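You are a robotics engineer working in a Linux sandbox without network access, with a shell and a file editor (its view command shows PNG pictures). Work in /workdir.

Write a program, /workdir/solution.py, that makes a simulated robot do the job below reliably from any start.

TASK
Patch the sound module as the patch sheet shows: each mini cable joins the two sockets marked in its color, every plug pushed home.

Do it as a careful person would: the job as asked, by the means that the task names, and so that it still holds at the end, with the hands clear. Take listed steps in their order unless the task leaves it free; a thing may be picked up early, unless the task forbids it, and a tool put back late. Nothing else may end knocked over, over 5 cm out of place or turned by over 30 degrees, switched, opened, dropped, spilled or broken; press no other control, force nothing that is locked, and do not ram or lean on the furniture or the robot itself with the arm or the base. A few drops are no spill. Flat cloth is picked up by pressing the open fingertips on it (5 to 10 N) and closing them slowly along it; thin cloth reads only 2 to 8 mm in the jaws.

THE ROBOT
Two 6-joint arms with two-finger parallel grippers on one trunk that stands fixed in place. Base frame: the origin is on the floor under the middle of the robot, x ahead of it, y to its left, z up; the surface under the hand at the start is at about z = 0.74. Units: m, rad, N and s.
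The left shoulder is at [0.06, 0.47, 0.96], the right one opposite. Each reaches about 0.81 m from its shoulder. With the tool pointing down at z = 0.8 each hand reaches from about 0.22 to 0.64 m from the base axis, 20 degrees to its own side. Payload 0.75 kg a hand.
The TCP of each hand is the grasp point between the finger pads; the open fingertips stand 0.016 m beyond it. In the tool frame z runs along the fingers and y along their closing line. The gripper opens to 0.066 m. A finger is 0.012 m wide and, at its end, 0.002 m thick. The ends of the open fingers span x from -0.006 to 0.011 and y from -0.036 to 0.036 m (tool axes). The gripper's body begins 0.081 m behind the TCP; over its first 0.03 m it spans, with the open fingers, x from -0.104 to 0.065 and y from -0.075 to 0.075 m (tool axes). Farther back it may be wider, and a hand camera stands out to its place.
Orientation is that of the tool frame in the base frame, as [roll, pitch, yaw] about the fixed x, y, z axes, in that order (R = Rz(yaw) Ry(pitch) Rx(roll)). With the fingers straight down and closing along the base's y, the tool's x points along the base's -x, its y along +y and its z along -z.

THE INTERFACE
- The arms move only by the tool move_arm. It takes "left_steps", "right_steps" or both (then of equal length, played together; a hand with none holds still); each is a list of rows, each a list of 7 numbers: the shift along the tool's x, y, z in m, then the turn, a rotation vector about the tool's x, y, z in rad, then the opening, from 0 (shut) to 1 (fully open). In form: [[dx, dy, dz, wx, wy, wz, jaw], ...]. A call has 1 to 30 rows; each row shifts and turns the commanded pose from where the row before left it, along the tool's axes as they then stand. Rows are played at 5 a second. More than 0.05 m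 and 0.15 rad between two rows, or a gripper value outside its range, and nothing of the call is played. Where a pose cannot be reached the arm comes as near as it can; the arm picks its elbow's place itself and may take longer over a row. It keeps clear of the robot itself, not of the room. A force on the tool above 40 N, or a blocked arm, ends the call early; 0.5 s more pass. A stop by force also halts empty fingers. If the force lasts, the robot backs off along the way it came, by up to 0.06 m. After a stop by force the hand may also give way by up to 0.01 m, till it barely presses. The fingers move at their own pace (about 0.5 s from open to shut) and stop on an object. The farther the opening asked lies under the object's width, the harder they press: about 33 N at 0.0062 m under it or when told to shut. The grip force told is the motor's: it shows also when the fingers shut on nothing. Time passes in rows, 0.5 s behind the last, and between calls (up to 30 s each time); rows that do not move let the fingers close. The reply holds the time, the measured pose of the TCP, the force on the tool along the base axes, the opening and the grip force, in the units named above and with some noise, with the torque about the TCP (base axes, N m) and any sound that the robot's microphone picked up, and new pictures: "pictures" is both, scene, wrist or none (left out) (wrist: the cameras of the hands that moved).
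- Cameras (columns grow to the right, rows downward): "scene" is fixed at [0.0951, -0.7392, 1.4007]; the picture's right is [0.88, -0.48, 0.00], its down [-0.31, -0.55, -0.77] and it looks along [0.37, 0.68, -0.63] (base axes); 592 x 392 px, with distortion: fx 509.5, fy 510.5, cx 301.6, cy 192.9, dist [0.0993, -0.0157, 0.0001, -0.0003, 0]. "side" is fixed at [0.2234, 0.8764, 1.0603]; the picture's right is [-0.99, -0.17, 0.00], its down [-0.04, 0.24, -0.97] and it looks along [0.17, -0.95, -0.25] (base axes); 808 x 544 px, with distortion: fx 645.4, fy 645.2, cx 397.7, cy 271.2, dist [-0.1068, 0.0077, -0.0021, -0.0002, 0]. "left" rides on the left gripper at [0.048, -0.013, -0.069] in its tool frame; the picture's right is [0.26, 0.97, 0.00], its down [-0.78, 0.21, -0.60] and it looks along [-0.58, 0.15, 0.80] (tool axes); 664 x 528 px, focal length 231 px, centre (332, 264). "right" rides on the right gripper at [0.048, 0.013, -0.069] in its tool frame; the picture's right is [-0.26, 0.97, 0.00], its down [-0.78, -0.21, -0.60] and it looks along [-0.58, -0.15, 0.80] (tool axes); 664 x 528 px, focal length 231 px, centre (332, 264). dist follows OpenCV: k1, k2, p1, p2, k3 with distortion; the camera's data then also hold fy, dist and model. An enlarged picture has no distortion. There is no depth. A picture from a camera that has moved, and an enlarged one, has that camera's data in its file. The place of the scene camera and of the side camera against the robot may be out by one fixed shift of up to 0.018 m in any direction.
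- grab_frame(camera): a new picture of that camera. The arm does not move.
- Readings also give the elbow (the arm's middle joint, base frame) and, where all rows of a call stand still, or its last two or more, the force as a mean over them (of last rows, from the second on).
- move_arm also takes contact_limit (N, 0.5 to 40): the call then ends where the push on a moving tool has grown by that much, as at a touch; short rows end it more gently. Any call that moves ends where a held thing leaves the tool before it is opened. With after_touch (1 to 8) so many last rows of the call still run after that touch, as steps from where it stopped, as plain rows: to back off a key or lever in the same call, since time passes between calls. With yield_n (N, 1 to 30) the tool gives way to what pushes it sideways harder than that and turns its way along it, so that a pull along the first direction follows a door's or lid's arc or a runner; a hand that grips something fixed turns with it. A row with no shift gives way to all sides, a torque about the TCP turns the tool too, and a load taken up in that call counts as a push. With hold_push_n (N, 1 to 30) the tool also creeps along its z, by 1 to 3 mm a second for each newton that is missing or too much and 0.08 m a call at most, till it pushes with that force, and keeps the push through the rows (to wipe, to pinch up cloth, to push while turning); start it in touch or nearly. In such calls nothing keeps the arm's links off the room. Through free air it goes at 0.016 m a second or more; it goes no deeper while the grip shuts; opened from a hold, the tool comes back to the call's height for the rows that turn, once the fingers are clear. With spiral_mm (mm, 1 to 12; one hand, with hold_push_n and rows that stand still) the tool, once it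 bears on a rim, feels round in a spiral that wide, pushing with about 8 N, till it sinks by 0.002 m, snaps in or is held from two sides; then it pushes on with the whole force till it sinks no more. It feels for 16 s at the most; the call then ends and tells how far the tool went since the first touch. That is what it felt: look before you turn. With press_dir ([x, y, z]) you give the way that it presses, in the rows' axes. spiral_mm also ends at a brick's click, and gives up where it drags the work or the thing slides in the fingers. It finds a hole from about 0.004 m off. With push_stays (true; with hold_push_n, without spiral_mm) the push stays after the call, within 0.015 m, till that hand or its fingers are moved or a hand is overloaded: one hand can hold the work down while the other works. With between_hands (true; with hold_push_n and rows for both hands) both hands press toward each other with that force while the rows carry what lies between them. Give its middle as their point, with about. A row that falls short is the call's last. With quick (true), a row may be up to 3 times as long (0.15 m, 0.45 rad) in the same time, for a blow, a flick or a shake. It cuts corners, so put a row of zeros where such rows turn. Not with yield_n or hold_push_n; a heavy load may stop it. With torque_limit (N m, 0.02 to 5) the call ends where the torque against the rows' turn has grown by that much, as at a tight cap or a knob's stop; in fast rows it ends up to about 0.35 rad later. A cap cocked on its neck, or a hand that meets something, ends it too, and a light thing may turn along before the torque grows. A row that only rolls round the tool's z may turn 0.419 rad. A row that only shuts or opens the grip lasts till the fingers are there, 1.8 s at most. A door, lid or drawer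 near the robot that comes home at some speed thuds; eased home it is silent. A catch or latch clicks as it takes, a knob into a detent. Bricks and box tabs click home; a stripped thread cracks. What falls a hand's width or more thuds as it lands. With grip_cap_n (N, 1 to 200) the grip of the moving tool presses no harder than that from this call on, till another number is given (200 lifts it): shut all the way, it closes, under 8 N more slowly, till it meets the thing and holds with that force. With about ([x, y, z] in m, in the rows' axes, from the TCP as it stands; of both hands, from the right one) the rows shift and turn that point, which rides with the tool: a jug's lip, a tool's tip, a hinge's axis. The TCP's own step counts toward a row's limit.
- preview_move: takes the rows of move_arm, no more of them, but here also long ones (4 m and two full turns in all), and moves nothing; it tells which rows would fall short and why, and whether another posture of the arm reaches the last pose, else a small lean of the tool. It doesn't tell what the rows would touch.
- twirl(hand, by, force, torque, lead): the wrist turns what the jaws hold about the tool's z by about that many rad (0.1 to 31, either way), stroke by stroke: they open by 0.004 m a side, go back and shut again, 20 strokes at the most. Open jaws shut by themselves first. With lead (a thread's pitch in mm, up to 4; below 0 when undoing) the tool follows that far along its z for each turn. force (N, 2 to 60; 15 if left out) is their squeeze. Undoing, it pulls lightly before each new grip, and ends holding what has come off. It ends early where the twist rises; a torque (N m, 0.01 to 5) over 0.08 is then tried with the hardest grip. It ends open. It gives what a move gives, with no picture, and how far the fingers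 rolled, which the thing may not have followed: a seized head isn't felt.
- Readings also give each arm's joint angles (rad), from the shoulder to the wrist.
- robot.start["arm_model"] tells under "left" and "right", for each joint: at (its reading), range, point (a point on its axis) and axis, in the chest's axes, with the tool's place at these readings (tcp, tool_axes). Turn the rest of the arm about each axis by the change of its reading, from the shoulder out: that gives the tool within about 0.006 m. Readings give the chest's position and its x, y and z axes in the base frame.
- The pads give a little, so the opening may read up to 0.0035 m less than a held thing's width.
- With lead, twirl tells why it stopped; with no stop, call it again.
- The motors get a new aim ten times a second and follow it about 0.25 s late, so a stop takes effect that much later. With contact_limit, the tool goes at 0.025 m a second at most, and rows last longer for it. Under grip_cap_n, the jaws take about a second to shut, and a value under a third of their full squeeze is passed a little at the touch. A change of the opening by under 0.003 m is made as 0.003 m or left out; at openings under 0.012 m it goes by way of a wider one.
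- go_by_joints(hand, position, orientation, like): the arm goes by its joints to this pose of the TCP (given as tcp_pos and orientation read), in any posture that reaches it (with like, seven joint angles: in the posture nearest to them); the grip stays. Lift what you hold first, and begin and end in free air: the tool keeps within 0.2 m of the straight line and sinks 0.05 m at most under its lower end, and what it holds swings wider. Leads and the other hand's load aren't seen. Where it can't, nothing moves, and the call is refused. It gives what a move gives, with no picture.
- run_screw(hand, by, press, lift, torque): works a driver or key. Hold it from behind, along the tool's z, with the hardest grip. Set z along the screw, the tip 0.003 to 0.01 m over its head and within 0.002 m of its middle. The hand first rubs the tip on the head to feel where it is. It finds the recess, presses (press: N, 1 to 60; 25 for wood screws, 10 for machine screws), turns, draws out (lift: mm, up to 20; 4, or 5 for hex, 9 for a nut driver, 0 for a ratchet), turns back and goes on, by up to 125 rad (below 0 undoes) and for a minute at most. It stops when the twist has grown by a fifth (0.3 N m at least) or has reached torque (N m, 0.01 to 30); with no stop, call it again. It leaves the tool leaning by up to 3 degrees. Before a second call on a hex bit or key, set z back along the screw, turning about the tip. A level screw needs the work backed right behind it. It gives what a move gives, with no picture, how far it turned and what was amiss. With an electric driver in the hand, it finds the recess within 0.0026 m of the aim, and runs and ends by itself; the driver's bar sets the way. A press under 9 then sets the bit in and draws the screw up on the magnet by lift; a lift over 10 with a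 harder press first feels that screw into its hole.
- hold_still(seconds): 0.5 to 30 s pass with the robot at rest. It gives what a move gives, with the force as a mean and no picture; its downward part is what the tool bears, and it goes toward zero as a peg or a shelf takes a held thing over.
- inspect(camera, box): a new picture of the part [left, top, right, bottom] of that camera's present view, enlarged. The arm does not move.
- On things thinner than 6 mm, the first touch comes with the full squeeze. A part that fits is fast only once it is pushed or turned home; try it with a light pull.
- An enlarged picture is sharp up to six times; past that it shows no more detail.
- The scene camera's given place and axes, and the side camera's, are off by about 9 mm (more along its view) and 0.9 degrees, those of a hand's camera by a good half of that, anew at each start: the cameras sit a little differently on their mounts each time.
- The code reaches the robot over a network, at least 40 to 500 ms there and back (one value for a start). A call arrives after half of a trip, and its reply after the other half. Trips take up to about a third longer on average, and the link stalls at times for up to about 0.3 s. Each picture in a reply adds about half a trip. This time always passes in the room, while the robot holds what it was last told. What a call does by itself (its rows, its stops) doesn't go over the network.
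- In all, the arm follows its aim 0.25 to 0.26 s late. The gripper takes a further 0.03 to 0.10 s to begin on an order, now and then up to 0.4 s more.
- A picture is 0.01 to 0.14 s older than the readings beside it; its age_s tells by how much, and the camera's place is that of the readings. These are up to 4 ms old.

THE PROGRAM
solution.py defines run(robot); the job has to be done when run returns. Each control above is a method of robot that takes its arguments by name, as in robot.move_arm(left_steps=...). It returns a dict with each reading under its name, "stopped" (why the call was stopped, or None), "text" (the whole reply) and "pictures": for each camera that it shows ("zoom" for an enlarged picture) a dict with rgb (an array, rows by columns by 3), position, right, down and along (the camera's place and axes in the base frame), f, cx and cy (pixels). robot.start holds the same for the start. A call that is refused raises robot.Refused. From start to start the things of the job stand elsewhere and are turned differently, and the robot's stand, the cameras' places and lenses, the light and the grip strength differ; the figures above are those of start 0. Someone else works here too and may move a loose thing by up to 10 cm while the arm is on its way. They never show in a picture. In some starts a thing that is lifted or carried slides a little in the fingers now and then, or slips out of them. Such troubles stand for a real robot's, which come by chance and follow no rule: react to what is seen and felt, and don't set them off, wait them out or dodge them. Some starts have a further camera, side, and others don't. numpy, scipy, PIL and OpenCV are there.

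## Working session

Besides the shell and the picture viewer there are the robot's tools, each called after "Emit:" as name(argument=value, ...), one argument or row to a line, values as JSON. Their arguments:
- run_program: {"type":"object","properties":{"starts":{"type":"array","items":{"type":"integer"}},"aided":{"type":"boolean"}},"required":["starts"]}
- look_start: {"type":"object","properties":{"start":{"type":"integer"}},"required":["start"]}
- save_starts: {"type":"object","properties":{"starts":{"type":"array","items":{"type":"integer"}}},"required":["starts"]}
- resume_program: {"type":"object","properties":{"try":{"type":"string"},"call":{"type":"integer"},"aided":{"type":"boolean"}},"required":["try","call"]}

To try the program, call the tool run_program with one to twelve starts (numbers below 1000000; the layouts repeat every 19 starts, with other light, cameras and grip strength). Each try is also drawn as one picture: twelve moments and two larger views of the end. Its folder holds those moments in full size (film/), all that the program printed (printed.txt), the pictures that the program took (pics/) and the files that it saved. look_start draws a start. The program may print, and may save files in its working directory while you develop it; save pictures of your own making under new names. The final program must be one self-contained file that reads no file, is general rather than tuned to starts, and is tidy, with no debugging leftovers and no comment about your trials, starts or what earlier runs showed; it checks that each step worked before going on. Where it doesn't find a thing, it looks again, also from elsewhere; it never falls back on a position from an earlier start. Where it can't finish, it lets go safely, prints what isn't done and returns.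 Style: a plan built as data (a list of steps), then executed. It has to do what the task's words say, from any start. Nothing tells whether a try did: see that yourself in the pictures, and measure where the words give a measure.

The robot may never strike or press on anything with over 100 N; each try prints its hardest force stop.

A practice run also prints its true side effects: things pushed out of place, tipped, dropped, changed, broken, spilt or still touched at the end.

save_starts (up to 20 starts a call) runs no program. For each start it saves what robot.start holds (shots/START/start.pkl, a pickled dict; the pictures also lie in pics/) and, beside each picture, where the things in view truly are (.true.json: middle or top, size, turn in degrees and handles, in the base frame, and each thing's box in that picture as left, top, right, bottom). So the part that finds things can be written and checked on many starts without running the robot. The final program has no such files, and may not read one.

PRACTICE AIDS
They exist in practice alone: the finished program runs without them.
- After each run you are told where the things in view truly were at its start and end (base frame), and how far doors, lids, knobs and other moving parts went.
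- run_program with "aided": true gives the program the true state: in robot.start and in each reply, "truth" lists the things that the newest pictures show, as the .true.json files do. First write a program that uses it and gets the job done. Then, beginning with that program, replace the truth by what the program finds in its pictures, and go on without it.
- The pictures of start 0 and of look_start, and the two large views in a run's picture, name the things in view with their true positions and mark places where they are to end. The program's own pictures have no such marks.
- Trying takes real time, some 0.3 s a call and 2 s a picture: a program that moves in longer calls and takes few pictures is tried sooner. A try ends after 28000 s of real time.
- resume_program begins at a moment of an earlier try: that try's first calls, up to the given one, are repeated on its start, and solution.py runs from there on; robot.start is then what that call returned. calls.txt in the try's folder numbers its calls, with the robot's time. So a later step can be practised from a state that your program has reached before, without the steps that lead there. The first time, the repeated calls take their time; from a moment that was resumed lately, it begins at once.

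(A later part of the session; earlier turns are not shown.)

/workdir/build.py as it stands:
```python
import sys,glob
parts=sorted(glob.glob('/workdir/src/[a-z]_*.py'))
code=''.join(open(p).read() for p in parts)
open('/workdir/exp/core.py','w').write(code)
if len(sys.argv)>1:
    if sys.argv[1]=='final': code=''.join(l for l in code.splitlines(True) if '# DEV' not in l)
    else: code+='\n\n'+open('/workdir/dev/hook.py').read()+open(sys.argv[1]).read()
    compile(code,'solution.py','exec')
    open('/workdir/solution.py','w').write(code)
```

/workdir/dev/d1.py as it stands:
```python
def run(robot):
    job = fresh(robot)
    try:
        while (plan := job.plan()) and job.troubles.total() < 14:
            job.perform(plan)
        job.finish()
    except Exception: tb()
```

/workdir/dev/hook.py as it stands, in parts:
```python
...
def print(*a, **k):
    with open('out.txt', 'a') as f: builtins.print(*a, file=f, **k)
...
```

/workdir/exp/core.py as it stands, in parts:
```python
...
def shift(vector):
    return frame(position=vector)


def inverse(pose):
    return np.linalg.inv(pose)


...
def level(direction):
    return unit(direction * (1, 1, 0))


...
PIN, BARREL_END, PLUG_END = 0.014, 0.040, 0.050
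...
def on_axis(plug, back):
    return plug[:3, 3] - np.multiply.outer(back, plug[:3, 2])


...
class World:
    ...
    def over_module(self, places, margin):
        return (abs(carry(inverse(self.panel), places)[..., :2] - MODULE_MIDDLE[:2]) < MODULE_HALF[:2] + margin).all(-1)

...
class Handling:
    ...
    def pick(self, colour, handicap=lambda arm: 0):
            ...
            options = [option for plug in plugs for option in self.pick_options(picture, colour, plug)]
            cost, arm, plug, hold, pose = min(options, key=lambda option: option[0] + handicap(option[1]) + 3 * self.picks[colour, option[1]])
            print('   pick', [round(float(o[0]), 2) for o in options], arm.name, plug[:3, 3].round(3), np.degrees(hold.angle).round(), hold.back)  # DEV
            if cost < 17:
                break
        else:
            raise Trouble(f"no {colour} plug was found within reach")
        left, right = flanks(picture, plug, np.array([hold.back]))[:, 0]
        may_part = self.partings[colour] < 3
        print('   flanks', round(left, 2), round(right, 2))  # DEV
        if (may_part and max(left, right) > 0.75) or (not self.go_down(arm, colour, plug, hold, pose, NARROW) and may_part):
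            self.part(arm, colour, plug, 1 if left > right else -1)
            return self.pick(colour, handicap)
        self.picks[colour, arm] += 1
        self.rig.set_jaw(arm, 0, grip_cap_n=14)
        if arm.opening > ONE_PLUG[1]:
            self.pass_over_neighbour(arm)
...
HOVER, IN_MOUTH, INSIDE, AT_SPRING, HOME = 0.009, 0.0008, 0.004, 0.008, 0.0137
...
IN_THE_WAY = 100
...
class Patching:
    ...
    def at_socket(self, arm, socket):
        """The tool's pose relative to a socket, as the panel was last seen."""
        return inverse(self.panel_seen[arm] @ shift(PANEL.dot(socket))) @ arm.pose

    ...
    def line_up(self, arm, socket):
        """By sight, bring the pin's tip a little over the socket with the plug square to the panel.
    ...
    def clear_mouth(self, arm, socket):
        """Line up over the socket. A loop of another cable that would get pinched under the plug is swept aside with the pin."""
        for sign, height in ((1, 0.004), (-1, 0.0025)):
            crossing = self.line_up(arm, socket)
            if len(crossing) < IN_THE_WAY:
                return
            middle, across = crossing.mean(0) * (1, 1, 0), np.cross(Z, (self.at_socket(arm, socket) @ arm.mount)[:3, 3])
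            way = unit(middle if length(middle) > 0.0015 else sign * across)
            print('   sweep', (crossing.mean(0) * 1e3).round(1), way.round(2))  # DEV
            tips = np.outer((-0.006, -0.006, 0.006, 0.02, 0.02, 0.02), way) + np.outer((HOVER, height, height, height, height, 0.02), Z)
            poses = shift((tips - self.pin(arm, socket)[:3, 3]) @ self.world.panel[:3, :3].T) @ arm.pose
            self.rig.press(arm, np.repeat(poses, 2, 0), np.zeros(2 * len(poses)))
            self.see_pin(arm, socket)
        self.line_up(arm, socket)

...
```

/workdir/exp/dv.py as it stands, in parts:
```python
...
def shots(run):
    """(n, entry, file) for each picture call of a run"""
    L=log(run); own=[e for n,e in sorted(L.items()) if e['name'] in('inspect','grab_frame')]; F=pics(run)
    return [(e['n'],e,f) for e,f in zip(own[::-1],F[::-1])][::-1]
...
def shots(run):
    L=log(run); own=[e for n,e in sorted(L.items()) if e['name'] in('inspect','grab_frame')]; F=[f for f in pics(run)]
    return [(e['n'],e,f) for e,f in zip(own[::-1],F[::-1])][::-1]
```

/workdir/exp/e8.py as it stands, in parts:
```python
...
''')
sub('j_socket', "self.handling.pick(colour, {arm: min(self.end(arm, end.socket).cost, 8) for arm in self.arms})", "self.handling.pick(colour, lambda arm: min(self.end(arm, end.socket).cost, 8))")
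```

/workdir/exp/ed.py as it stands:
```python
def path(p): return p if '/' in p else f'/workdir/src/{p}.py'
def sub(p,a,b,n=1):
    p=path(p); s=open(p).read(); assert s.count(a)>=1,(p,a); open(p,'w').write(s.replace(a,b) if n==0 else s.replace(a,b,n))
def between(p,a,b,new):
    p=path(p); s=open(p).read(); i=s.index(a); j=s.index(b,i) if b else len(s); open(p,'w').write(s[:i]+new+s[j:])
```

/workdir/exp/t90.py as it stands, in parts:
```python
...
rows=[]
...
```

```bash
cd /workdir; sed -n '/enter (.right., (1, 3)/,/HEARD 238/p' runs/032_start1004/out.txt | cut -c1-110 | grep -v grip; cat exp/t10.py; cd exp; python3 - <<'EOF'
from dv import *
print([n for n,e,f in shots('032_start1004') if 214<n<240])
EOF
```

```text
[215 t=273 cpu=25 w=02:37:37] enter ('right', (1, 3), 48)
   pin [ 1.2  2.1 29.4] [-0.2  0.2] 142 0.8 [-4.6 -7.6  1. ] 4
   pin [1.6 0.6 8.3] [0.3 0.7] 152 0.74 [0.6 1.4 1.3] 5
   crossing 304
   sweep [-1.   0.2  4. ] [-0.41 -0.91  0.  ]
   pin [ -9.1 -19.9  14.7] [-1.1  3.4] 135 0.64 [ 3.   4.3 -3.2] 1
   pin [-2.3  1.1 28. ] [-0.8  0.7] 153 0.84 [-2.9 -7.1  1.7] 2
   pin [-0.3  1.1  9.7] [ 0.7 -0.3] 161 0.79 [-2.9 -6.1  2.2] 3
   crossing 290
   sweep [ 0.3 -0.4  4.7] [ 0.4   0.91 -0.  ]
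   pin [ 7.1 18.3 13.5] [ 1.8 -1.1] 164 0.82 [ 5.   7.5 -3.3] 4
   pin [ 1.3 -1.  24.8] [-0.6  0. ] 148 0.81 [ 3.8  7.5 -3. ] 5
   pin [-0.2 -0.7 12.8] [ 0.1 -0.1] 154 0.77 [-0.6  0.2  0.9] 6
   crossing 283
    try -0.3 [0. 0. 0.] 1.5
      aim [1.6 3.8] 12.8 [  0.   22.9  -0.   -9.2 -19.4 -11.5] 0.96
   pin [ 1.  3. 12.] [ 0.3 -0.1] 156 0.79 [-2.6 -2.9  0.9] 7
      aim [ 0.3 -0. ] 12.0 [ 0.  21.  -0.  -2.3 -0.2  0.5] 0.96
   standing 1.02 [ 0.   0.3 -3.6] [ 0.4 -2.8] rim 3.8 held [ 0.3  0.5 -3.6] [-4.  -7.3  3.9]
   drive 5 False [-0.2 -1.  -4.4] [-5.  -3.8  4.4]
   standing 1.05 [-1.7  0.5 -7.6] [-3.6 -1.4] rim 7.6 held [ 0.3  0.3 -7.3] [-5.  -3.8  4.4]
[237 t=295 cpu=29 w=02:41:57] push_home ('right', (1, 3), 48)
   HEARD 238 heard: snap
from dv import *
ims=[]
for arg in sys.argv[2:]:
    run,ns=arg.split(':'); S=shots(run)
    for k in ns.split(','):
        n,e,f=next(x for x in S if x[0]>=int(k))
        im=cv2.imread(f); text(im,f"{run[-2:]} {n} {e['kw']['camera']}",24,.9); ims.append(im)
k=int(sys.argv[1]); mont(ims,k,1860//k)
[215, 217, 219, 221, 223, 225, 227, 229, 231, 233, 235, 237, 239]
```

```bash
cd /workdir/exp; python3 t10.py 4 032_start1004:217,219,221,225,227,231,237,239
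```

```text
(no output)
```

View /workdir/v/a.png

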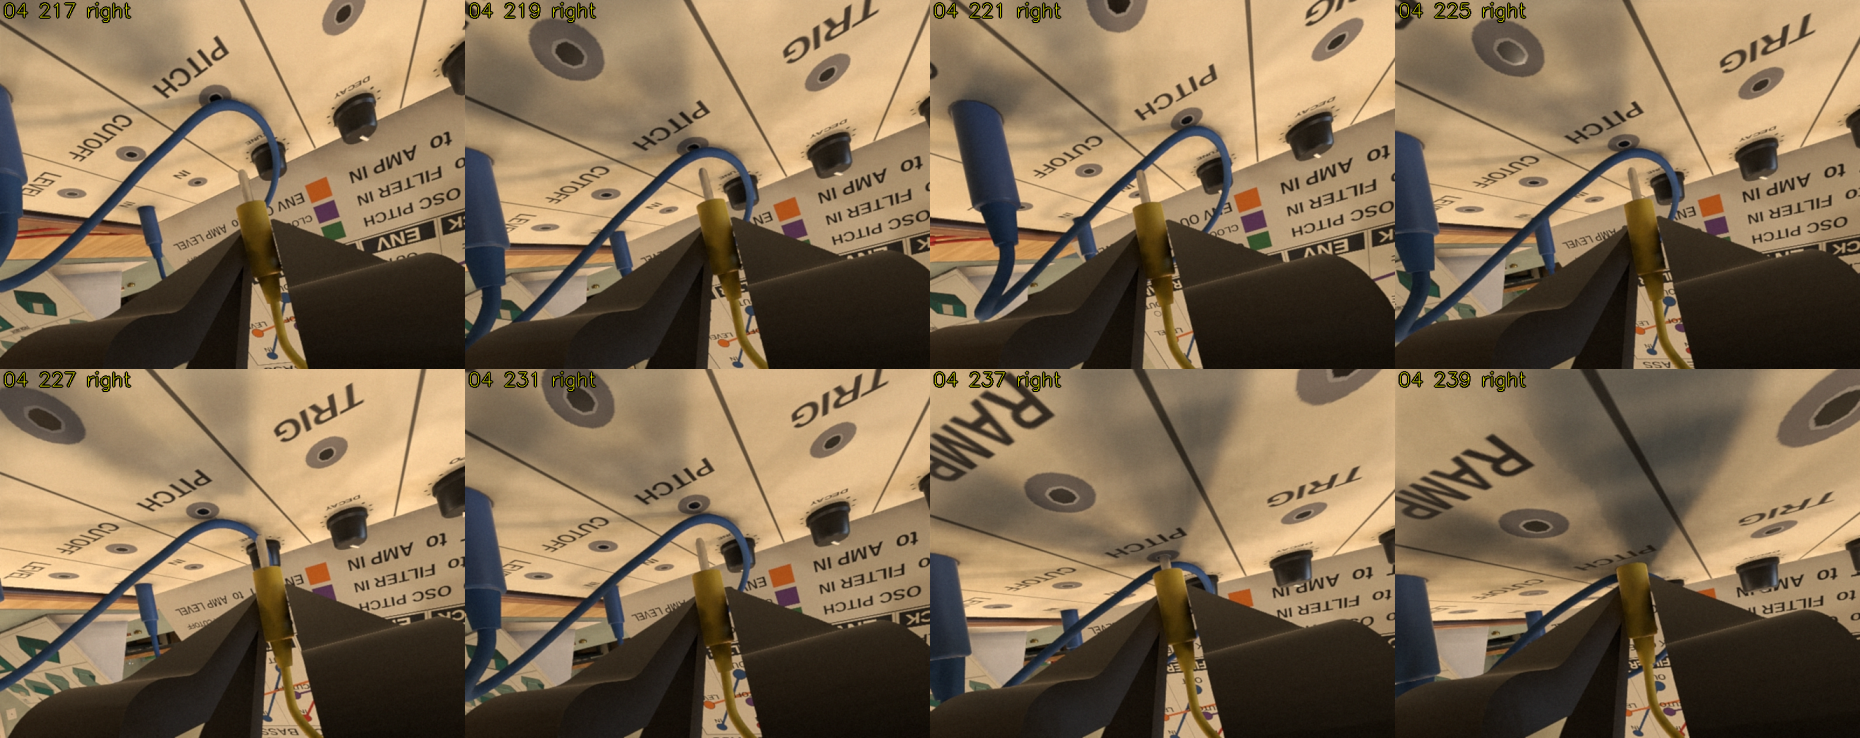

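```bash
cd /workdir/exp; cat >> t90.py <<'EOF'
for a,b,run,sock,s0,s1,p0,p1,A in rows[:9]:
    eye=(inverse(s1[3])@p1.pose)[:3,3]; on=-level(eye); lat=np.cross(Z,on); W=V[A]@np.array([on,lat,Z]).T*1e3
    print(run[-2:],s1[0],a,W.mean(0).round(1),W.std(0).round(1),np.corrcoef(W.T)[[0,0,1],[1,2,2]].round(2))
EOF
python3 t90.py | tail -9
```

```text
39 517 687 [-0.5 -2.6  6.9] [3.  1.8 3.5] [-0.19 -0.11 -0.28]
40 398 459 [ 0.  -0.2  8.8] [3.  3.  3.2] [ 0.11 -0.52  0.71]
42 363 384 [ 0.3 -0.1  6.5] [2.9 3.2 2.8] [ 0.1  -0.44  0.76]
36 448 371 [ 0.1 -0.9  7.8] [3.4 1.1 3.5] [-0.21 -0.09 -0.68]
43 665 331 [0.4 1.1 7.9] [3.  2.5 2.8] [-0.19 -0.92  0.27]
46 414 310 [-1.4 -3.5  5.5] [2.5 1.9 3.1] [-0.53  0.03 -0.46]
47 643 228 [ 1.2 -1.6  7. ] [2.8 2.9 2.4] [ 0.26 -0.63  0.51]
43 601 172 [0.9 1.7 8.8] [2.9 2.3 2.1] [-0.09 -0.78  0.43]
42 588 71 [ 1.5 -1.7 12.1] [3.1 1.4 3.2] [-0.06  0.44 -0.15]
```

View /workdir/v/a.png

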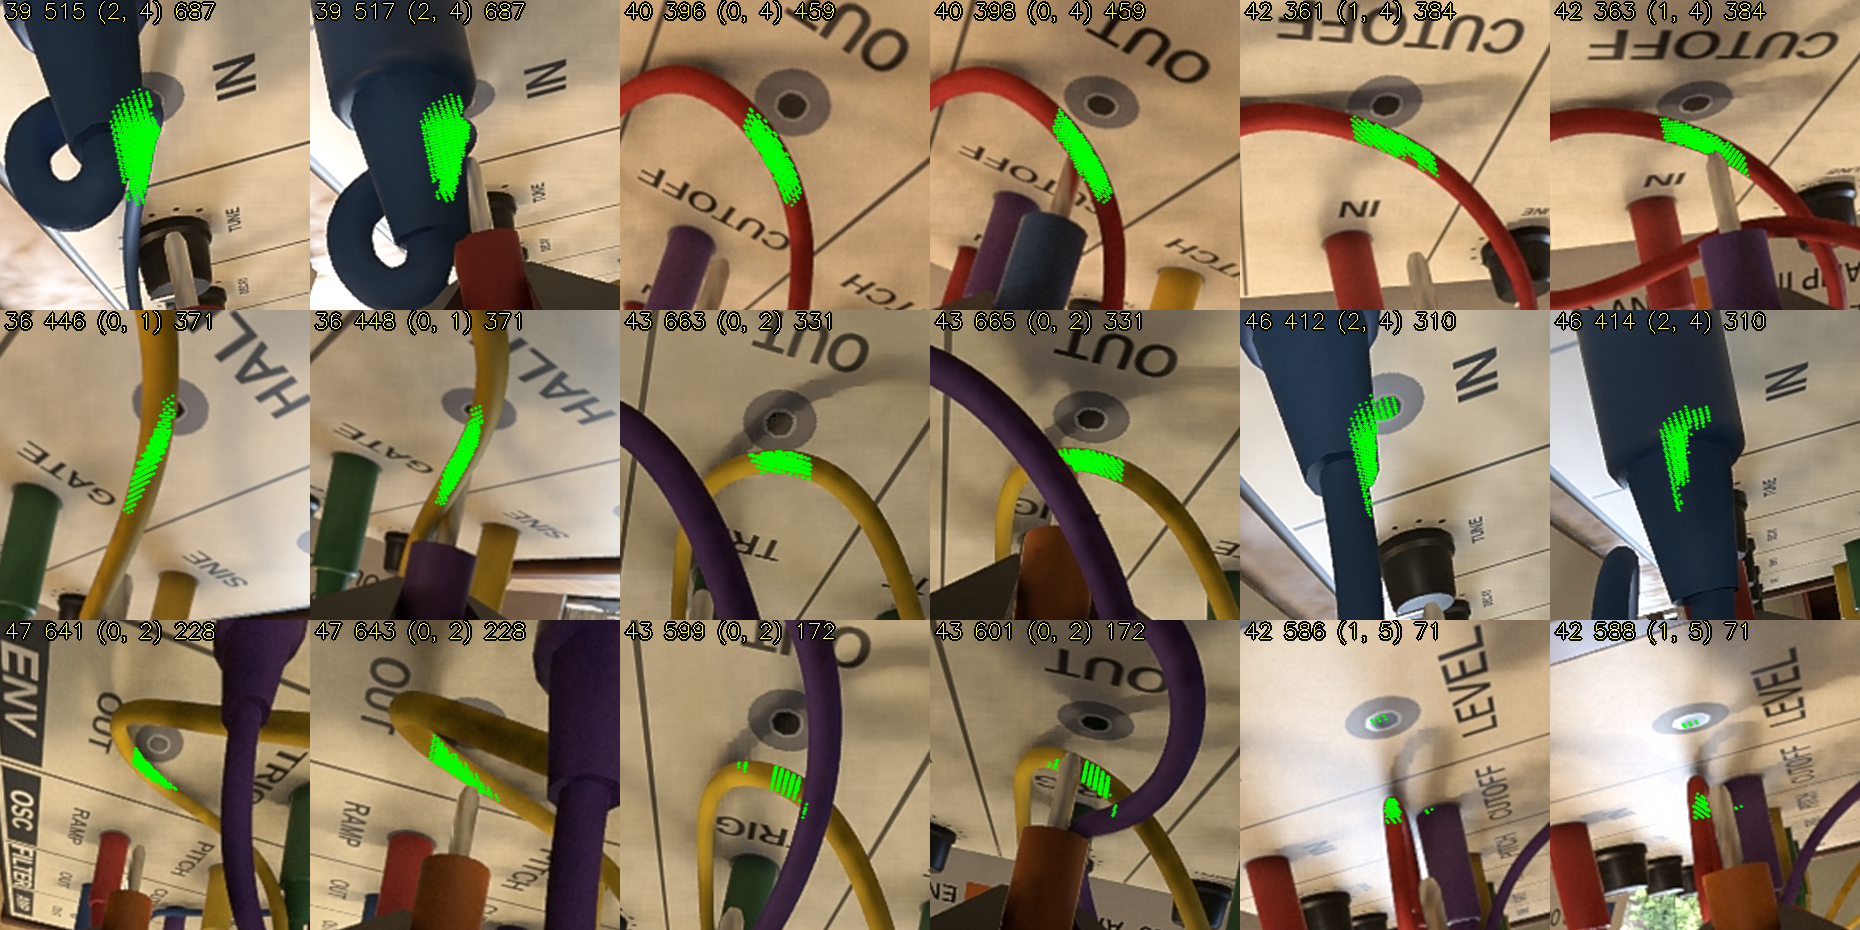

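```bash
cd /workdir/exp && cat > e10.py <<'EOF'
from ed import *
between('j_socket', "        for sign, height in ((1, 0.004), (-1, 0.0025)):", "            poses = shift((tips", '''        for height in (0.004, 0.0025):
            crossing = self.line_up(arm, socket)
            if len(crossing) < IN_THE_WAY:
                return
            # The points fill a plane of sight; the cable is pushed square to that, on the side where it meets the panel.
            normal = np.linalg.eigh(np.cov(crossing.T))[1][:, 0]
            way = level(normal) * np.copysign(1, normal @ (crossing.mean(0) - 0.002 * Z))
            print('   sweep', (crossing.mean(0) * 1e3).round(1), way.round(2), level((self.at_socket(arm, socket) @ arm.mount)[:3, 3]).round(2))  # DEV
            tips = np.outer((-0.008, -0.008, 0.008, 0.025, 0.025, 0.025), way) + np.outer((HOVER, height, height, height, height, 0.02), Z)
''')
sub('i_hold', "may_part = self.partings[colour] < 3", "may_part = self.partings[colour] < 3 and not self.world.over_module(on_axis(plug, PLUG_END), 0.01)")
EOF
python3 e10.py; cd ..; python3 build.py dev/d1.py; cp -r src src_033; cd exp; python3 mock.py 3 | cut -c1-100; cd ..
```

```text
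3 seated 12 t 639 cpu 13 {} gyrpbo
     {'table': (-0.009, 'swivel.pick orange', ('right', ['play', 'straight', 'swivel'], 0, 2, [0.06,
{'find_module': 2, 'read_sheet': 2, 'find_cables': 4, 'pick_up': 70, 'swivel.pick': 68, 'lift': 68, 
```

Emit:
run_program(
  starts=[48,49,50,51,52,53,54,55,56,57,58,60],
)

```text
start 48: the program ran to its end; ended at 1151 s after 767 calls; force stops 3, the hardest at 46 N; side effects: blue mini a is still touched; blue mini b is still touched; picture: runs/033_start48/film.png
truly, at the start (base frame, m): yellow mini cable middle [0.472, 0.442, 0.742]; yellow mini plug middle [0.382, 0.482, 0.745], turned -103.0 degrees; yellow mini plug middle [0.373, 0.445, 0.745], turned -103.0 degrees; green mini cable middle [0.329, 0.203, 0.786]; green mini plug middle [0.257, 0.231, 0.745], turned -96.0 degrees; green mini plug middle [0.253, 0.193, 0.745], turned -96.0 degrees; red mini cable middle [0.539, -0.167, 0.742]; red mini plug middle [0.438, -0.174, 0.745], turned -64.0 degrees; red mini plug middle [0.454, -0.208, 0.745], turned -64.0 degrees; purple mini cable middle [0.551, 0.398, 0.744]; purple mini plug middle [0.453, 0.411, 0.746], turned -87.0 degrees; purple mini plug middle [0.455, 0.372, 0.745], turned -87.0 degrees; blue mini cable middle [0.375, -0.08, 0.742]; blue mini plug middle [0.276, -0.103, 0.745], turned -54.0 degrees; blue mini plug middle [0.298, -0.134, 0.745], turned -54.0 degrees; orange mini cable middle [0.451, -0.241, 0.742]
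truly, at the end (base frame, m): yellow mini cable middle [0.399, 0.143, 0.815]; yellow mini plug middle [0.423, 0.081, 0.796], turned -115.0 degrees; yellow mini plug middle [0.428, 0.222, 0.796], turned -171.0 degrees; green mini cable middle [0.461, 0.157, 0.826]; green mini plug middle [0.425, 0.128, 0.796], turned -111.0 degrees; green mini plug middle [0.426, 0.175, 0.796], turned 26.0 degrees; red mini cable middle [0.438, 0.098, 0.833]; red mini plug middle [0.467, 0.033, 0.796], turned -71.0 degrees; red mini plug middle [0.378, 0.083, 0.796], turned 4.0 degrees; purple mini cable middle [0.435, 0.111, 0.873]; purple mini plug middle [0.381, 0.177, 0.796], turned -106.0 degrees; purple mini plug middle [0.422, 0.034, 0.796], turned -170.0 degrees; blue mini cable middle [0.516, 0.066, 0.893]; blue mini plug middle [0.472, 0.157, 0.906], turned -67.0 degrees; blue mini plug middle [0.465, -0.015, 0.796], turned -18.0 degrees; orange mini cable middle [0.45, -0.243, 0.742]

start 49: the program ran to its end; ended at 1153 s after 744 calls; force stops 1, the hardest at 40 N; side effects: orange mini a is still touched; orange mini is still touched; picture: runs/033_start49/film.png
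truly, at the start (base frame, m): yellow mini cable middle [0.345, 0.387, 0.742]; yellow mini plug middle [0.247, 0.404, 0.745], turned -89.0 degrees; yellow mini plug middle [0.248, 0.366, 0.745], turned -89.0 degrees; green mini cable middle [0.32, 0.158, 0.742]; green mini plug middle [0.24, 0.189, 0.745], turned -124.0 degrees; green mini plug middle [0.219, 0.157, 0.745], turned -124.0 degrees; red mini cable middle [0.509, -0.336, 0.742]; red mini plug middle [0.412, -0.321, 0.745], turned -88.0 degrees; red mini plug middle [0.413, -0.359, 0.745], turned -88.0 degrees; purple mini cable middle [0.439, 0.244, 0.742]; purple mini plug middle [0.357, 0.293, 0.745], turned -118.0 degrees; purple mini plug middle [0.339, 0.26, 0.745], turned -118.0 degrees; blue mini cable middle [0.352, -0.259, 0.742]; blue mini plug middle [0.263, -0.214, 0.745], turned -106.0 degrees; blue mini plug middle [0.253, -0.25, 0.745], turned -106.0 degrees; orange mini cable middle [0.37, -0.4, 0.742]
truly, at the end (base frame, m): yellow mini cable middle [0.332, 0.032, 0.829]; yellow mini plug middle [0.369, 0.107, 0.796], turned 96.0 degrees; yellow mini plug middle [0.372, -0.034, 0.796], turned -88.0 degrees; green mini cable middle [0.344, 0.06, 0.821]; green mini plug middle [0.37, 0.06, 0.796], turned 112.0 degrees; green mini plug middle [0.371, 0.013, 0.796], turned -44.0 degrees; red mini cable middle [0.395, -0.041, 0.883]; red mini plug middle [0.327, -0.035, 0.796], turned -17.0 degrees; red mini plug middle [0.418, -0.08, 0.796], turned -71.0 degrees; purple mini cable middle [0.355, -0.011, 0.839]; purple mini plug middle [0.325, 0.059, 0.796], turned 33.0 degrees; purple mini plug middle [0.373, -0.081, 0.796], turned 80.0 degrees; blue mini cable middle [0.349, -0.136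, 0.827]; blue mini plug middle [0.328, -0.082, 0.797], turned -24.0 degrees; blue mini plug middle [0.419, -0.127, 0.796], turned 112.0 degrees; orange mini cable middle [0.366, -0.405, 0.744]

start 50: the program ran to its end; ended at 1152 s after 821 calls; force stops 3, the hardest at 40 N; side effects: purple mini a is still touched; picture: runs/033_start50/film.png
truly, at the start (base frame, m): yellow mini cable middle [0.452, 0.273, 0.742]; yellow mini plug middle [0.356, 0.298, 0.745], turned -93.0 degrees; yellow mini plug middle [0.354, 0.26, 0.745], turned -93.0 degrees; green mini cable middle [0.566, 0.117, 0.742]; green mini plug middle [0.471, 0.143, 0.745], turned -94.0 degrees; green mini plug middle [0.468, 0.105, 0.745], turned -94.0 degrees; red mini cable middle [0.653, -0.38, 0.742]; red mini plug middle [0.555, -0.373, 0.745], turned -83.0 degrees; red mini plug middle [0.559, -0.411, 0.745], turned -83.0 degrees; purple mini cable middle [0.555, 0.244, 0.742]; purple mini plug middle [0.458, 0.22, 0.745], turned -65.0 degrees; purple mini plug middle [0.474, 0.185, 0.745], turned -65.0 degrees; blue mini cable middle [0.45, -0.31, 0.742]; blue mini plug middle [0.351, -0.295, 0.745], turned -87.0 degrees; blue mini plug middle [0.353, -0.333, 0.745], turned -87.0 degrees; orange mini cable middle [0.463, -0.421, 0.742]
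truly, at the end (base frame, m): yellow mini cable middle [0.501, -0.064, 0.822]; yellow mini plug middle [0.496, -0.122, 0.796], turned -164.0 degrees; yellow mini plug middle [0.513, 0.018, 0.796], turned -172.0 degrees; green mini cable middle [0.553, -0.062, 0.862]; green mini plug middle [0.508, -0.029, 0.796], turned -130.0 degrees; green mini plug middle [0.502, -0.076, 0.797], turned -160.0 degrees; red mini cable middle [0.509, -0.13, 0.887]; red mini plug middle [0.452, -0.117, 0.796], turned 0.0 degrees; red mini plug middle [0.536, -0.174, 0.796], turned -93.0 degrees; purple mini cable middle [0.392, -0.069, 1.19]; purple mini plug middle [0.444, -0.032, 1.307], turned 101.0 degrees; purple mini plug middle [0.39, -0.062, 1.02], turned -92.0 degrees; blue mini cable middle [0.538, -0.159, 0.809]; blue mini plug middle [0.446, -0.164, 0.8], turned -50.0 degrees; blue mini plug middle [0.53, -0.221, 0.796], turned -45.0 degrees; orange mini cable middle [0.463, -0.421, 0.742]

start 51: the program ran to its end; ended at 902 s after 508 calls; force stops 0; side effects: none; picture: runs/033_start51/film.png
truly, at the start (base frame, m): yellow mini cable middle [0.596, 0.455, 0.742]; yellow mini plug middle [0.498, 0.443, 0.745], turned -72.0 degrees; yellow mini plug middle [0.51, 0.407, 0.745], turned -72.0 degrees; green mini cable middle [0.473, 0.273, 0.742]; green mini plug middle [0.377, 0.3, 0.745], turned -94.0 degrees; green mini plug middle [0.374, 0.262, 0.745], turned -95.0 degrees; red mini cable middle [0.511, -0.224, 0.742]; red mini plug middle [0.413, -0.213, 0.745], turned -85.0 degrees; red mini plug middle [0.416, -0.251, 0.745], turned -85.0 degrees; purple mini cable middle [0.604, 0.355, 0.742]; purple mini plug middle [0.505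, 0.366, 0.745], turned -85.0 degrees; purple mini plug middle [0.509, 0.328, 0.745], turned -85.0 degrees; blue mini cable middle [0.56, -0.156, 0.742]; blue mini plug middle [0.461, -0.142, 0.745], turned -87.0 degrees; blue mini plug middle [0.463, -0.18, 0.745], turned -87.0 degrees; orange mini cable middle [0.553, -0.351, 0.742]
truly, at the end (base frame, m): yellow mini cable middle [0.475, 0.086, 0.826]; yellow mini plug middle [0.468, 0.025, 0.796], turned -117.0 degrees; yellow mini plug middle [0.478, 0.166, 0.796], turned -95.0 degrees; green mini cable middle [0.516, 0.089, 0.871]; green mini plug middle [0.474, 0.119, 0.796], turned -93.0 degrees; green mini plug middle [0.471, 0.072, 0.796], turned -159.0 degrees; red mini cable middle [0.438, -0.025, 0.823]; red mini plug middle [0.423, 0.029, 0.796], turned -14.0 degrees; red mini plug middle [0.509, -0.025, 0.796], turned -77.0 degrees; purple mini cable middle [0.445, 0.038, 0.815]; purple mini plug middle [0.464, -0.022, 0.796], turned -104.0 degrees; purple mini plug middle [0.43, 0.122, 0.796], turned -115.0 degrees; blue mini cable middle [0.487, -0.01, 0.871]; blue mini plug middle [0.419, -0.019, 0.796], turned -28.0 degrees; blue mini plug middle [0.506, -0.072, 0.796], turned -29.0 degrees; orange mini cable middle [0.475, 0.016, 0.871]

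start 52: the program ran to its end; ended at 764 s after 586 calls; force stops 0; side effects: none; picture: runs/033_start52/film.png
truly, at the start (base frame, m): yellow mini cable middle [0.628, 0.35, 0.742]; yellow mini plug middle [0.531, 0.331, 0.745], turned -68.0 degrees; yellow mini plug middle [0.545, 0.296, 0.745], turned -68.0 degrees; green mini cable middle [0.576, 0.158, 0.742]; green mini plug middle [0.488, 0.178, 0.745], turned -102.0 degrees; green mini plug middle [0.48, 0.141, 0.745], turned -102.0 degrees; red mini cable middle [0.466, -0.341, 0.742]; red mini plug middle [0.371, -0.312, 0.745], turned -96.0 degrees; red mini plug middle [0.367, -0.35, 0.745], turned -96.0 degrees; purple mini cable middle [0.492, 0.208, 0.742]; purple mini plug middle [0.395, 0.212, 0.745], turned -87.0 degrees; purple mini plug middle [0.397, 0.174, 0.745], turned -87.0 degrees; blue mini cable middle [0.557, -0.292, 0.742]; blue mini plug middle [0.461, -0.265, 0.745], turned -94.0 degrees; blue mini plug middle [0.458, -0.303, 0.745], turned -94.0 degrees; orange mini cable middle [0.602, -0.458, 0.742]
truly, at the end (base frame, m): yellow mini cable middle [0.484, -0.022, 0.824]; yellow mini plug middle [0.478, -0.08, 0.796], turned -130.0 degrees; yellow mini plug middle [0.478, 0.061, 0.796], turned -118.0 degrees; green mini cable middle [0.522, -0.022, 0.821]; green mini plug middle [0.478, -0.033, 0.796], turned -139.0 degrees; green mini plug middle [0.478, 0.014, 0.796], turned -102.0 degrees; red mini cable middle [0.504, -0.067, 0.866]; red mini plug middle [0.433, -0.08, 0.797], turned -38.0 degrees; red mini plug middle [0.523, -0.127, 0.796], turned -13.0 degrees; purple mini cable middle [0.491, -0.045, 0.87]; purple mini plug middle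 [0.433, 0.014, 0.796], turned -99.0 degrees; purple mini plug middle [0.478, -0.127, 0.796], turned -104.0 degrees; blue mini cable middle [0.482, -0.175, 0.815]; blue mini plug middle [0.433, -0.127, 0.796], turned -43.0 degrees; blue mini plug middle [0.524, -0.174, 0.796], turned 150.0 degrees; orange mini cable middle [0.49, -0.091, 0.87]

start 53: the program ran to its end; ended at 791 s after 622 calls; force stops 0; side effects: none; picture: runs/033_start53/film.png
truly, at the start (base frame, m): yellow mini cable middle [0.4, 0.426, 0.742]; yellow mini plug middle [0.301, 0.432, 0.745], turned -82.0 degrees; yellow mini plug middle [0.306, 0.395, 0.745], turned -82.0 degrees; green mini cable middle [0.488, 0.258, 0.742]; green mini plug middle [0.421, 0.29, 0.745], turned -127.0 degrees; green mini plug middle [0.398, 0.26, 0.745], turned -127.0 degrees; red mini cable middle [0.54, -0.212, 0.743]; red mini plug middle [0.442, -0.207, 0.746], turned -82.0 degrees; red mini plug middle [0.446, -0.245, 0.745], turned -82.0 degrees; purple mini cable middle [0.411, 0.324, 0.742]; purple mini plug middle [0.318, 0.349, 0.745], turned -100.0 degrees; purple mini plug middle [0.311, 0.312, 0.745], turned -100.0 degrees; blue mini cable middle [0.414, -0.196, 0.742]; blue mini plug middle [0.321, -0.162, 0.745], turned -99.0 degrees; blue mini plug middle [0.315, -0.199, 0.745], turned -99.0 degrees; orange mini cable middle [0.352, -0.328, 0.742]
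truly, at the end (base frame, m): yellow mini cable middle [0.427, 0.101, 0.871]; yellow mini plug middle [0.393, 0.175, 0.796], turned -114.0 degrees; yellow mini plug middle [0.389, 0.034, 0.796], turned -179.0 degrees; green mini cable middle [0.433, 0.095, 0.824]; green mini plug middle [0.39, 0.081, 0.796], turned -167.0 degrees; green mini plug middle [0.391, 0.128, 0.796], turned -96.0 degrees; red mini cable middle [0.376, 0.019, 0.815]; red mini plug middle [0.433, -0.014, 0.796], turned -52.0 degrees; red mini plug middle [0.344, 0.035, 0.796], turned -88.0 degrees; purple mini cable middle [0.401, 0.073, 0.87]; purple mini plug middle [0.346, 0.129, 0.796], turned -49.0 degrees; purple mini plug middle [0.388, -0.013, 0.796], turned -172.0 degrees; blue mini cable middle [0.405, -0.007, 0.875]; blue mini plug middle [0.343, -0.012, 0.796], turned 6.0 degrees; blue mini plug middle [0.432, -0.061, 0.796], turned 6.0 degrees; orange mini cable middle [0.401, 0.023, 0.869]

start 54: the program ran to its end; ended at 819 s after 655 calls; force stops 2, the hardest at 49 N; side effects: none; picture: runs/033_start54/film.png
truly, at the start (base frame, m): yellow mini cable middle [0.557, 0.347, 0.744]; yellow mini plug middle [0.46, 0.383, 0.746], turned -103.0 degrees; yellow mini plug middle [0.462, 0.345, 0.746], turned -101.0 degrees; green mini cable middle [0.427, 0.222, 0.742]; green mini plug middle [0.334, 0.259, 0.745], turned -97.0 degrees; green mini plug middle [0.33, 0.222, 0.745], turned -97.0 degrees; red mini cable middle [0.58, -0.282, 0.744]; red mini plug middle [0.475, -0.288, 0.745], turned -80.0 degrees; red mini plug middle [0.496, -0.324, 0.745], turned -79.0 degrees; purple mini cable middle [0.517, 0.294, 0.742]; purple mini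 plug middle [0.42, 0.287, 0.745], turned -75.0 degrees; purple mini plug middle [0.426, 0.253, 0.745], turned -74.0 degrees; blue mini cable middle [0.574, -0.246, 0.742]; blue mini plug middle [0.486, -0.208, 0.745], turned -101.0 degrees; blue mini plug middle [0.472, -0.242, 0.745], turned -103.0 degrees; orange mini cable middle [0.41, -0.327, 0.742]
truly, at the end (base frame, m): yellow mini cable middle [0.443, 0.039, 0.816]; yellow mini plug middle [0.476, 0.111, 0.796], turned 121.0 degrees; yellow mini plug middle [0.472, -0.029, 0.796], turned -157.0 degrees; green mini cable middle [0.451, -0.004, 0.863]; green mini plug middle [0.475, 0.064, 0.796], turned -119.0 degrees; green mini plug middle [0.474, 0.017, 0.796], turned 171.0 degrees; red mini cable middle [0.466, -0.023, 0.826]; red mini plug middle [0.516, -0.077, 0.797], turned -11.0 degrees; red mini plug middle [0.428, -0.029, 0.796], turned -7.0 degrees; purple mini cable middle [0.412, -0.019, 0.823]; purple mini plug middle [0.43, 0.065, 0.796], turned -125.0 degrees; purple mini plug middle [0.471, -0.077, 0.796], turned -105.0 degrees; blue mini cable middle [0.494, -0.063, 0.866]; blue mini plug middle [0.427, -0.075, 0.796], turned -43.0 degrees; blue mini plug middle [0.515, -0.125, 0.796], turned -19.0 degrees; orange mini cable middle [0.487, -0.04, 0.863]

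start 55: the program ran to its end; ended at 611 s after 537 calls; force stops 23, the hardest at 58 N; side effects: module was pushed out of place; picture: runs/033_start55/film.png
truly, at the start (base frame, m): yellow mini cable middle [0.475, 0.471, 0.742]; yellow mini plug middle [0.378, 0.489, 0.745], turned -89.0 degrees; yellow mini plug middle [0.378, 0.451, 0.745], turned -89.0 degrees; green mini cable middle [0.386, 0.322, 0.742]; green mini plug middle [0.289, 0.341, 0.745], turned -89.0 degrees; green mini plug middle [0.29, 0.303, 0.745], turned -89.0 degrees; red mini cable middle [0.441, -0.199, 0.742]; red mini plug middle [0.344, -0.18, 0.745], turned -90.0 degrees; red mini plug middle [0.344, -0.218, 0.745], turned -90.0 degrees; purple mini cable middle [0.381, 0.384, 0.742]; purple mini plug middle [0.287, 0.416, 0.745], turned -98.0 degrees; purple mini plug middle [0.282, 0.378, 0.745], turned -98.0 degrees; blue mini cable middle [0.434, -0.076, 0.742]; blue mini plug middle [0.335, -0.1, 0.745], turned -55.0 degrees; blue mini plug middle [0.357, -0.131, 0.745], turned -55.0 degrees; orange mini cable middle [0.446, -0.283, 0.742]
truly, at the end (base frame, m): yellow mini cable middle [0.344, 0.351, 0.819]; yellow mini plug middle [0.371, 0.238, 0.796], turned -97.0 degrees; yellow mini plug middle [0.305, 0.362, 0.797], turned 168.0 degrees; green mini cable middle [0.297, 0.283, 0.822]; green mini plug middle [0.327, 0.32, 0.796], turned 123.0 degrees; green mini plug middle [0.349, 0.279, 0.796], turned -88.0 degrees; red mini cable middle [0.392, 0.25, 0.878]; red mini plug middle [0.331, 0.216, 0.796], turned 21.0 degrees; red mini plug middle [0.433, 0.217, 0.796], turned -50.0 degrees; purple mini cable middle [0.351, 0.45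, 0.742]; purple mini plug middle [0.263, 0.418, 0.745], turned -61.0 degrees; purple mini plug middle [0.263, 0.404, 0.745], turned -68.0 degrees; blue mini cable middle [0.433, -0.076, 0.742]; blue mini plug middle [0.335, -0.1, 0.745], turned -55.0 degrees; blue mini plug middle [0.357, -0.131, 0.746], turned -55.0 degrees; orange mini cable middle [0.446, -0.283, 0.742]

start 56: the program ran to its end; ended at 1151 s after 998 calls; force stops 0; side effects: orange mini b is still touched; picture: runs/033_start56/film.png
truly, at the start (base frame, m): yellow mini cable middle [0.45, 0.267, 0.742]; yellow mini plug middle [0.355, 0.238, 0.745], turned -62.0 degrees; yellow mini plug middle [0.373, 0.204, 0.745], turned -62.0 degrees; green mini cable middle [0.593, 0.167, 0.744]; green mini plug middle [0.525, 0.203, 0.745], turned -99.0 degrees; green mini plug middle [0.519, 0.165, 0.745], turned -99.0 degrees; red mini cable middle [0.612, -0.326, 0.742]; red mini plug middle [0.514, -0.335, 0.745], turned -74.0 degrees; red mini plug middle [0.524, -0.371, 0.745], turned -74.0 degrees; purple mini cable middle [0.549, 0.248, 0.743]; purple mini plug middle [0.451, 0.26, 0.746], turned -86.0 degrees; purple mini plug middle [0.453, 0.222, 0.745], turned -85.0 degrees; blue mini cable middle [0.521, -0.229, 0.742]; blue mini plug middle [0.423, -0.252, 0.745], turned -57.0 degrees; blue mini plug middle [0.443, -0.283, 0.745], turned -57.0 degrees; orange mini cable middle [0.476, -0.478, 0.742]
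truly, at the end (base frame, m): yellow mini cable middle [0.518, -0.009, 0.849]; yellow mini plug middle [0.475, 0.07, 0.796], turned -158.0 degrees; yellow mini plug middle [0.467, -0.071, 0.796], turned -117.0 degrees; green mini cable middle [0.445, -0.06, 0.811]; green mini plug middle [0.472, 0.023, 0.796], turned -115.0 degrees; green mini plug middle [0.469, -0.024, 0.796], turned -165.0 degrees; red mini cable middle [0.435, -0.114, 0.825]; red mini plug middle [0.422, -0.068, 0.796], turned -5.0 degrees; red mini plug middle [0.509, -0.121, 0.796], turned -8.0 degrees; purple mini cable middle [0.479, -0.043, 0.872]; purple mini plug middle [0.427, 0.025, 0.796], turned -98.0 degrees; purple mini plug middle [0.464, -0.118, 0.796], turned -162.0 degrees; blue mini cable middle [0.491, -0.112, 0.875]; blue mini plug middle [0.419, -0.115, 0.801], turned -69.0 degrees; blue mini plug middle [0.506, -0.168, 0.796], turned -16.0 degrees; orange mini cable middle [0.454, -0.371, 0.86]

start 57: the program ran to its end; ended at 751 s after 512 calls; force stops 0; side effects: none; picture: runs/033_start57/film.png
truly, at the start (base frame, m): yellow mini cable middle [0.493, 0.395, 0.742]; yellow mini plug middle [0.394, 0.391, 0.745], turned -76.0 degrees; yellow mini plug middle [0.403, 0.354, 0.745], turned -76.0 degrees; green mini cable middle [0.554, 0.212, 0.742]; green mini plug middle [0.501, 0.23, 0.745], turned -100.0 degrees; green mini plug middle [0.494, 0.192, 0.745], turned -100.0 degrees; red mini cable middle [0.402, -0.258, 0.747]; red mini plug middle [0.305, -0.271, 0.745], turned -70.0 degrees; red mini plug middle [0.318, -0.306, 0.745], turned -70.0 degrees; purple mini cable middle [0.44, 0.289, 0.742]; purple mini plug middle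 [0.345, 0.263, 0.745], turned -64.0 degrees; purple mini plug middle [0.361, 0.229, 0.745], turned -64.0 degrees; blue mini cable middle [0.491, -0.252, 0.742]; blue mini plug middle [0.406, -0.2, 0.745], turned -110.0 degrees; blue mini plug middle [0.393, -0.236, 0.745], turned -110.0 degrees; orange mini cable middle [0.488, -0.416, 0.742]
truly, at the end (base frame, m): yellow mini cable middle [0.502, 0.046, 0.867]; yellow mini plug middle [0.455, 0.117, 0.796], turned -114.0 degrees; yellow mini plug middle [0.464, -0.024, 0.796], turned -141.0 degrees; green mini cable middle [0.483, 0.042, 0.845]; green mini plug middle [0.458, 0.07, 0.797], turned -95.0 degrees; green mini plug middle [0.461, 0.023, 0.796], turned -147.0 degrees; red mini cable middle [0.448, -0.067, 0.813]; red mini plug middle [0.512, -0.068, 0.796], turned -13.0 degrees; red mini plug middle [0.419, -0.027, 0.796], turned -59.0 degrees; purple mini cable middle [0.456, -0.004, 0.876]; purple mini plug middle [0.413, 0.067, 0.796], turned -101.0 degrees; purple mini plug middle [0.467, -0.071, 0.796], turned -104.0 degrees; blue mini cable middle [0.487, -0.061, 0.875]; blue mini plug middle [0.422, -0.074, 0.796], turned -21.0 degrees; blue mini plug middle [0.515, -0.115, 0.796], turned -26.0 degrees; orange mini cable middle [0.466, -0.034, 0.877]

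start 58: the program ran to its end; ended at 852 s after 625 calls; force stops 1, the hardest at 40 N; side effects: none; picture: runs/033_start58/film.png
truly, at the start (base frame, m): yellow mini cable middle [0.414, 0.289, 0.742]; yellow mini plug middle [0.315, 0.285, 0.745], turned -77.0 degrees; yellow mini plug middle [0.324, 0.248, 0.745], turned -77.0 degrees; green mini cable middle [0.445, 0.129, 0.744]; green mini plug middle [0.347, 0.141, 0.746], turned -87.0 degrees; green mini plug middle [0.35, 0.103, 0.745], turned -86.0 degrees; red mini cable middle [0.502, -0.425, 0.742]; red mini plug middle [0.422, -0.367, 0.745], turned -115.0 degrees; red mini plug middle [0.406, -0.401, 0.745], turned -115.0 degrees; purple mini cable middle [0.368, 0.151, 0.742]; purple mini plug middle [0.272, 0.175, 0.745], turned -92.0 degrees; purple mini plug middle [0.27, 0.137, 0.745], turned -92.0 degrees; blue mini cable middle [0.414, -0.298, 0.742]; blue mini plug middle [0.317, -0.317, 0.745], turned -68.0 degrees; blue mini plug middle [0.331, -0.352, 0.745], turned -68.0 degrees; orange mini cable middle [0.38, -0.383, 0.746]
truly, at the end (base frame, m): yellow mini cable middle [0.366, -0.051, 0.815]; yellow mini plug middle [0.39, -0.12, 0.796], turned -116.0 degrees; yellow mini plug middle [0.371, 0.02, 0.796], turned -111.0 degrees; green mini cable middle [0.368, -0.115, 0.812]; green mini plug middle [0.383, -0.074, 0.796], turned -51.0 degrees; green mini plug middle [0.377, -0.027, 0.796], turned -113.0 degrees; red mini cable middle [0.373, -0.166, 0.819]; red mini plug middle [0.441, -0.16, 0.796], turned 19.0 degrees; red mini plug middle [0.346, -0.126, 0.796], turned -77.0 degrees; purple mini cable middle [0.356, -0.113, 0.816]; purple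 mini plug middle [0.333, -0.033, 0.796], turned -122.0 degrees; purple mini plug middle [0.397, -0.167, 0.796], turned 172.0 degrees; blue mini cable middle [0.423, -0.144, 0.821]; blue mini plug middle [0.353, -0.173, 0.8], turned -17.0 degrees; blue mini plug middle [0.448, -0.207, 0.796], turned -32.0 degrees; orange mini cable middle [0.347, -0.164, 0.823]

start 60: the program ran to its end; ended at 718 s after 563 calls; force stops 0; side effects: none; picture: runs/033_start60/film.png
truly, at the start (base frame, m): yellow mini cable middle [0.457, 0.362, 0.742]; yellow mini plug middle [0.364, 0.398, 0.745], turned -100.0 degrees; yellow mini plug middle [0.357, 0.361, 0.745], turned -100.0 degrees; green mini cable middle [0.586, 0.23, 0.752]; green mini plug middle [0.511, 0.282, 0.745], turned -116.0 degrees; green mini plug middle [0.494, 0.246, 0.745], turned -116.0 degrees; red mini cable middle [0.561, -0.242, 0.744]; red mini plug middle [0.464, -0.222, 0.746], turned -94.0 degrees; red mini plug middle [0.465, -0.248, 0.746], turned -98.0 degrees; purple mini cable middle [0.535, 0.306, 0.743]; purple mini plug middle [0.446, 0.357, 0.746], turned -111.0 degrees; purple mini plug middle [0.439, 0.317, 0.745], turned -110.0 degrees; blue mini cable middle [0.484, -0.194, 0.742]; blue mini plug middle [0.391, -0.171, 0.745], turned -101.0 degrees; blue mini plug middle [0.384, -0.208, 0.745], turned -101.0 degrees; orange mini cable middle [0.482, -0.253, 0.742]
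truly, at the end (base frame, m): yellow mini cable middle [0.544, 0.084, 0.867]; yellow mini plug middle [0.508, 0.162, 0.796], turned -137.0 degrees; yellow mini plug middle [0.5, 0.021, 0.796], turned -127.0 degrees; green mini cable middle [0.549, 0.081, 0.863]; green mini plug middle [0.503, 0.068, 0.796], turned -105.0 degrees; green mini plug middle [0.505, 0.115, 0.796], turned -64.0 degrees; red mini cable middle [0.464, -0.026, 0.82]; red mini plug middle [0.455, 0.023, 0.796], turned -6.0 degrees; red mini plug middle [0.542, -0.029, 0.796], turned -74.0 degrees; purple mini cable middle [0.514, 0.051, 0.871]; purple mini plug middle [0.46, 0.117, 0.796], turned -91.0 degrees; purple mini plug middle [0.497, -0.026, 0.796], turned -154.0 degrees; blue mini cable middle [0.506, -0.025, 0.881]; blue mini plug middle [0.453, -0.024, 0.796], turned 25.0 degrees; blue mini plug middle [0.54, -0.076, 0.796], turned -19.0 degrees; orange mini cable middle [0.506, 0.006, 0.876]
```

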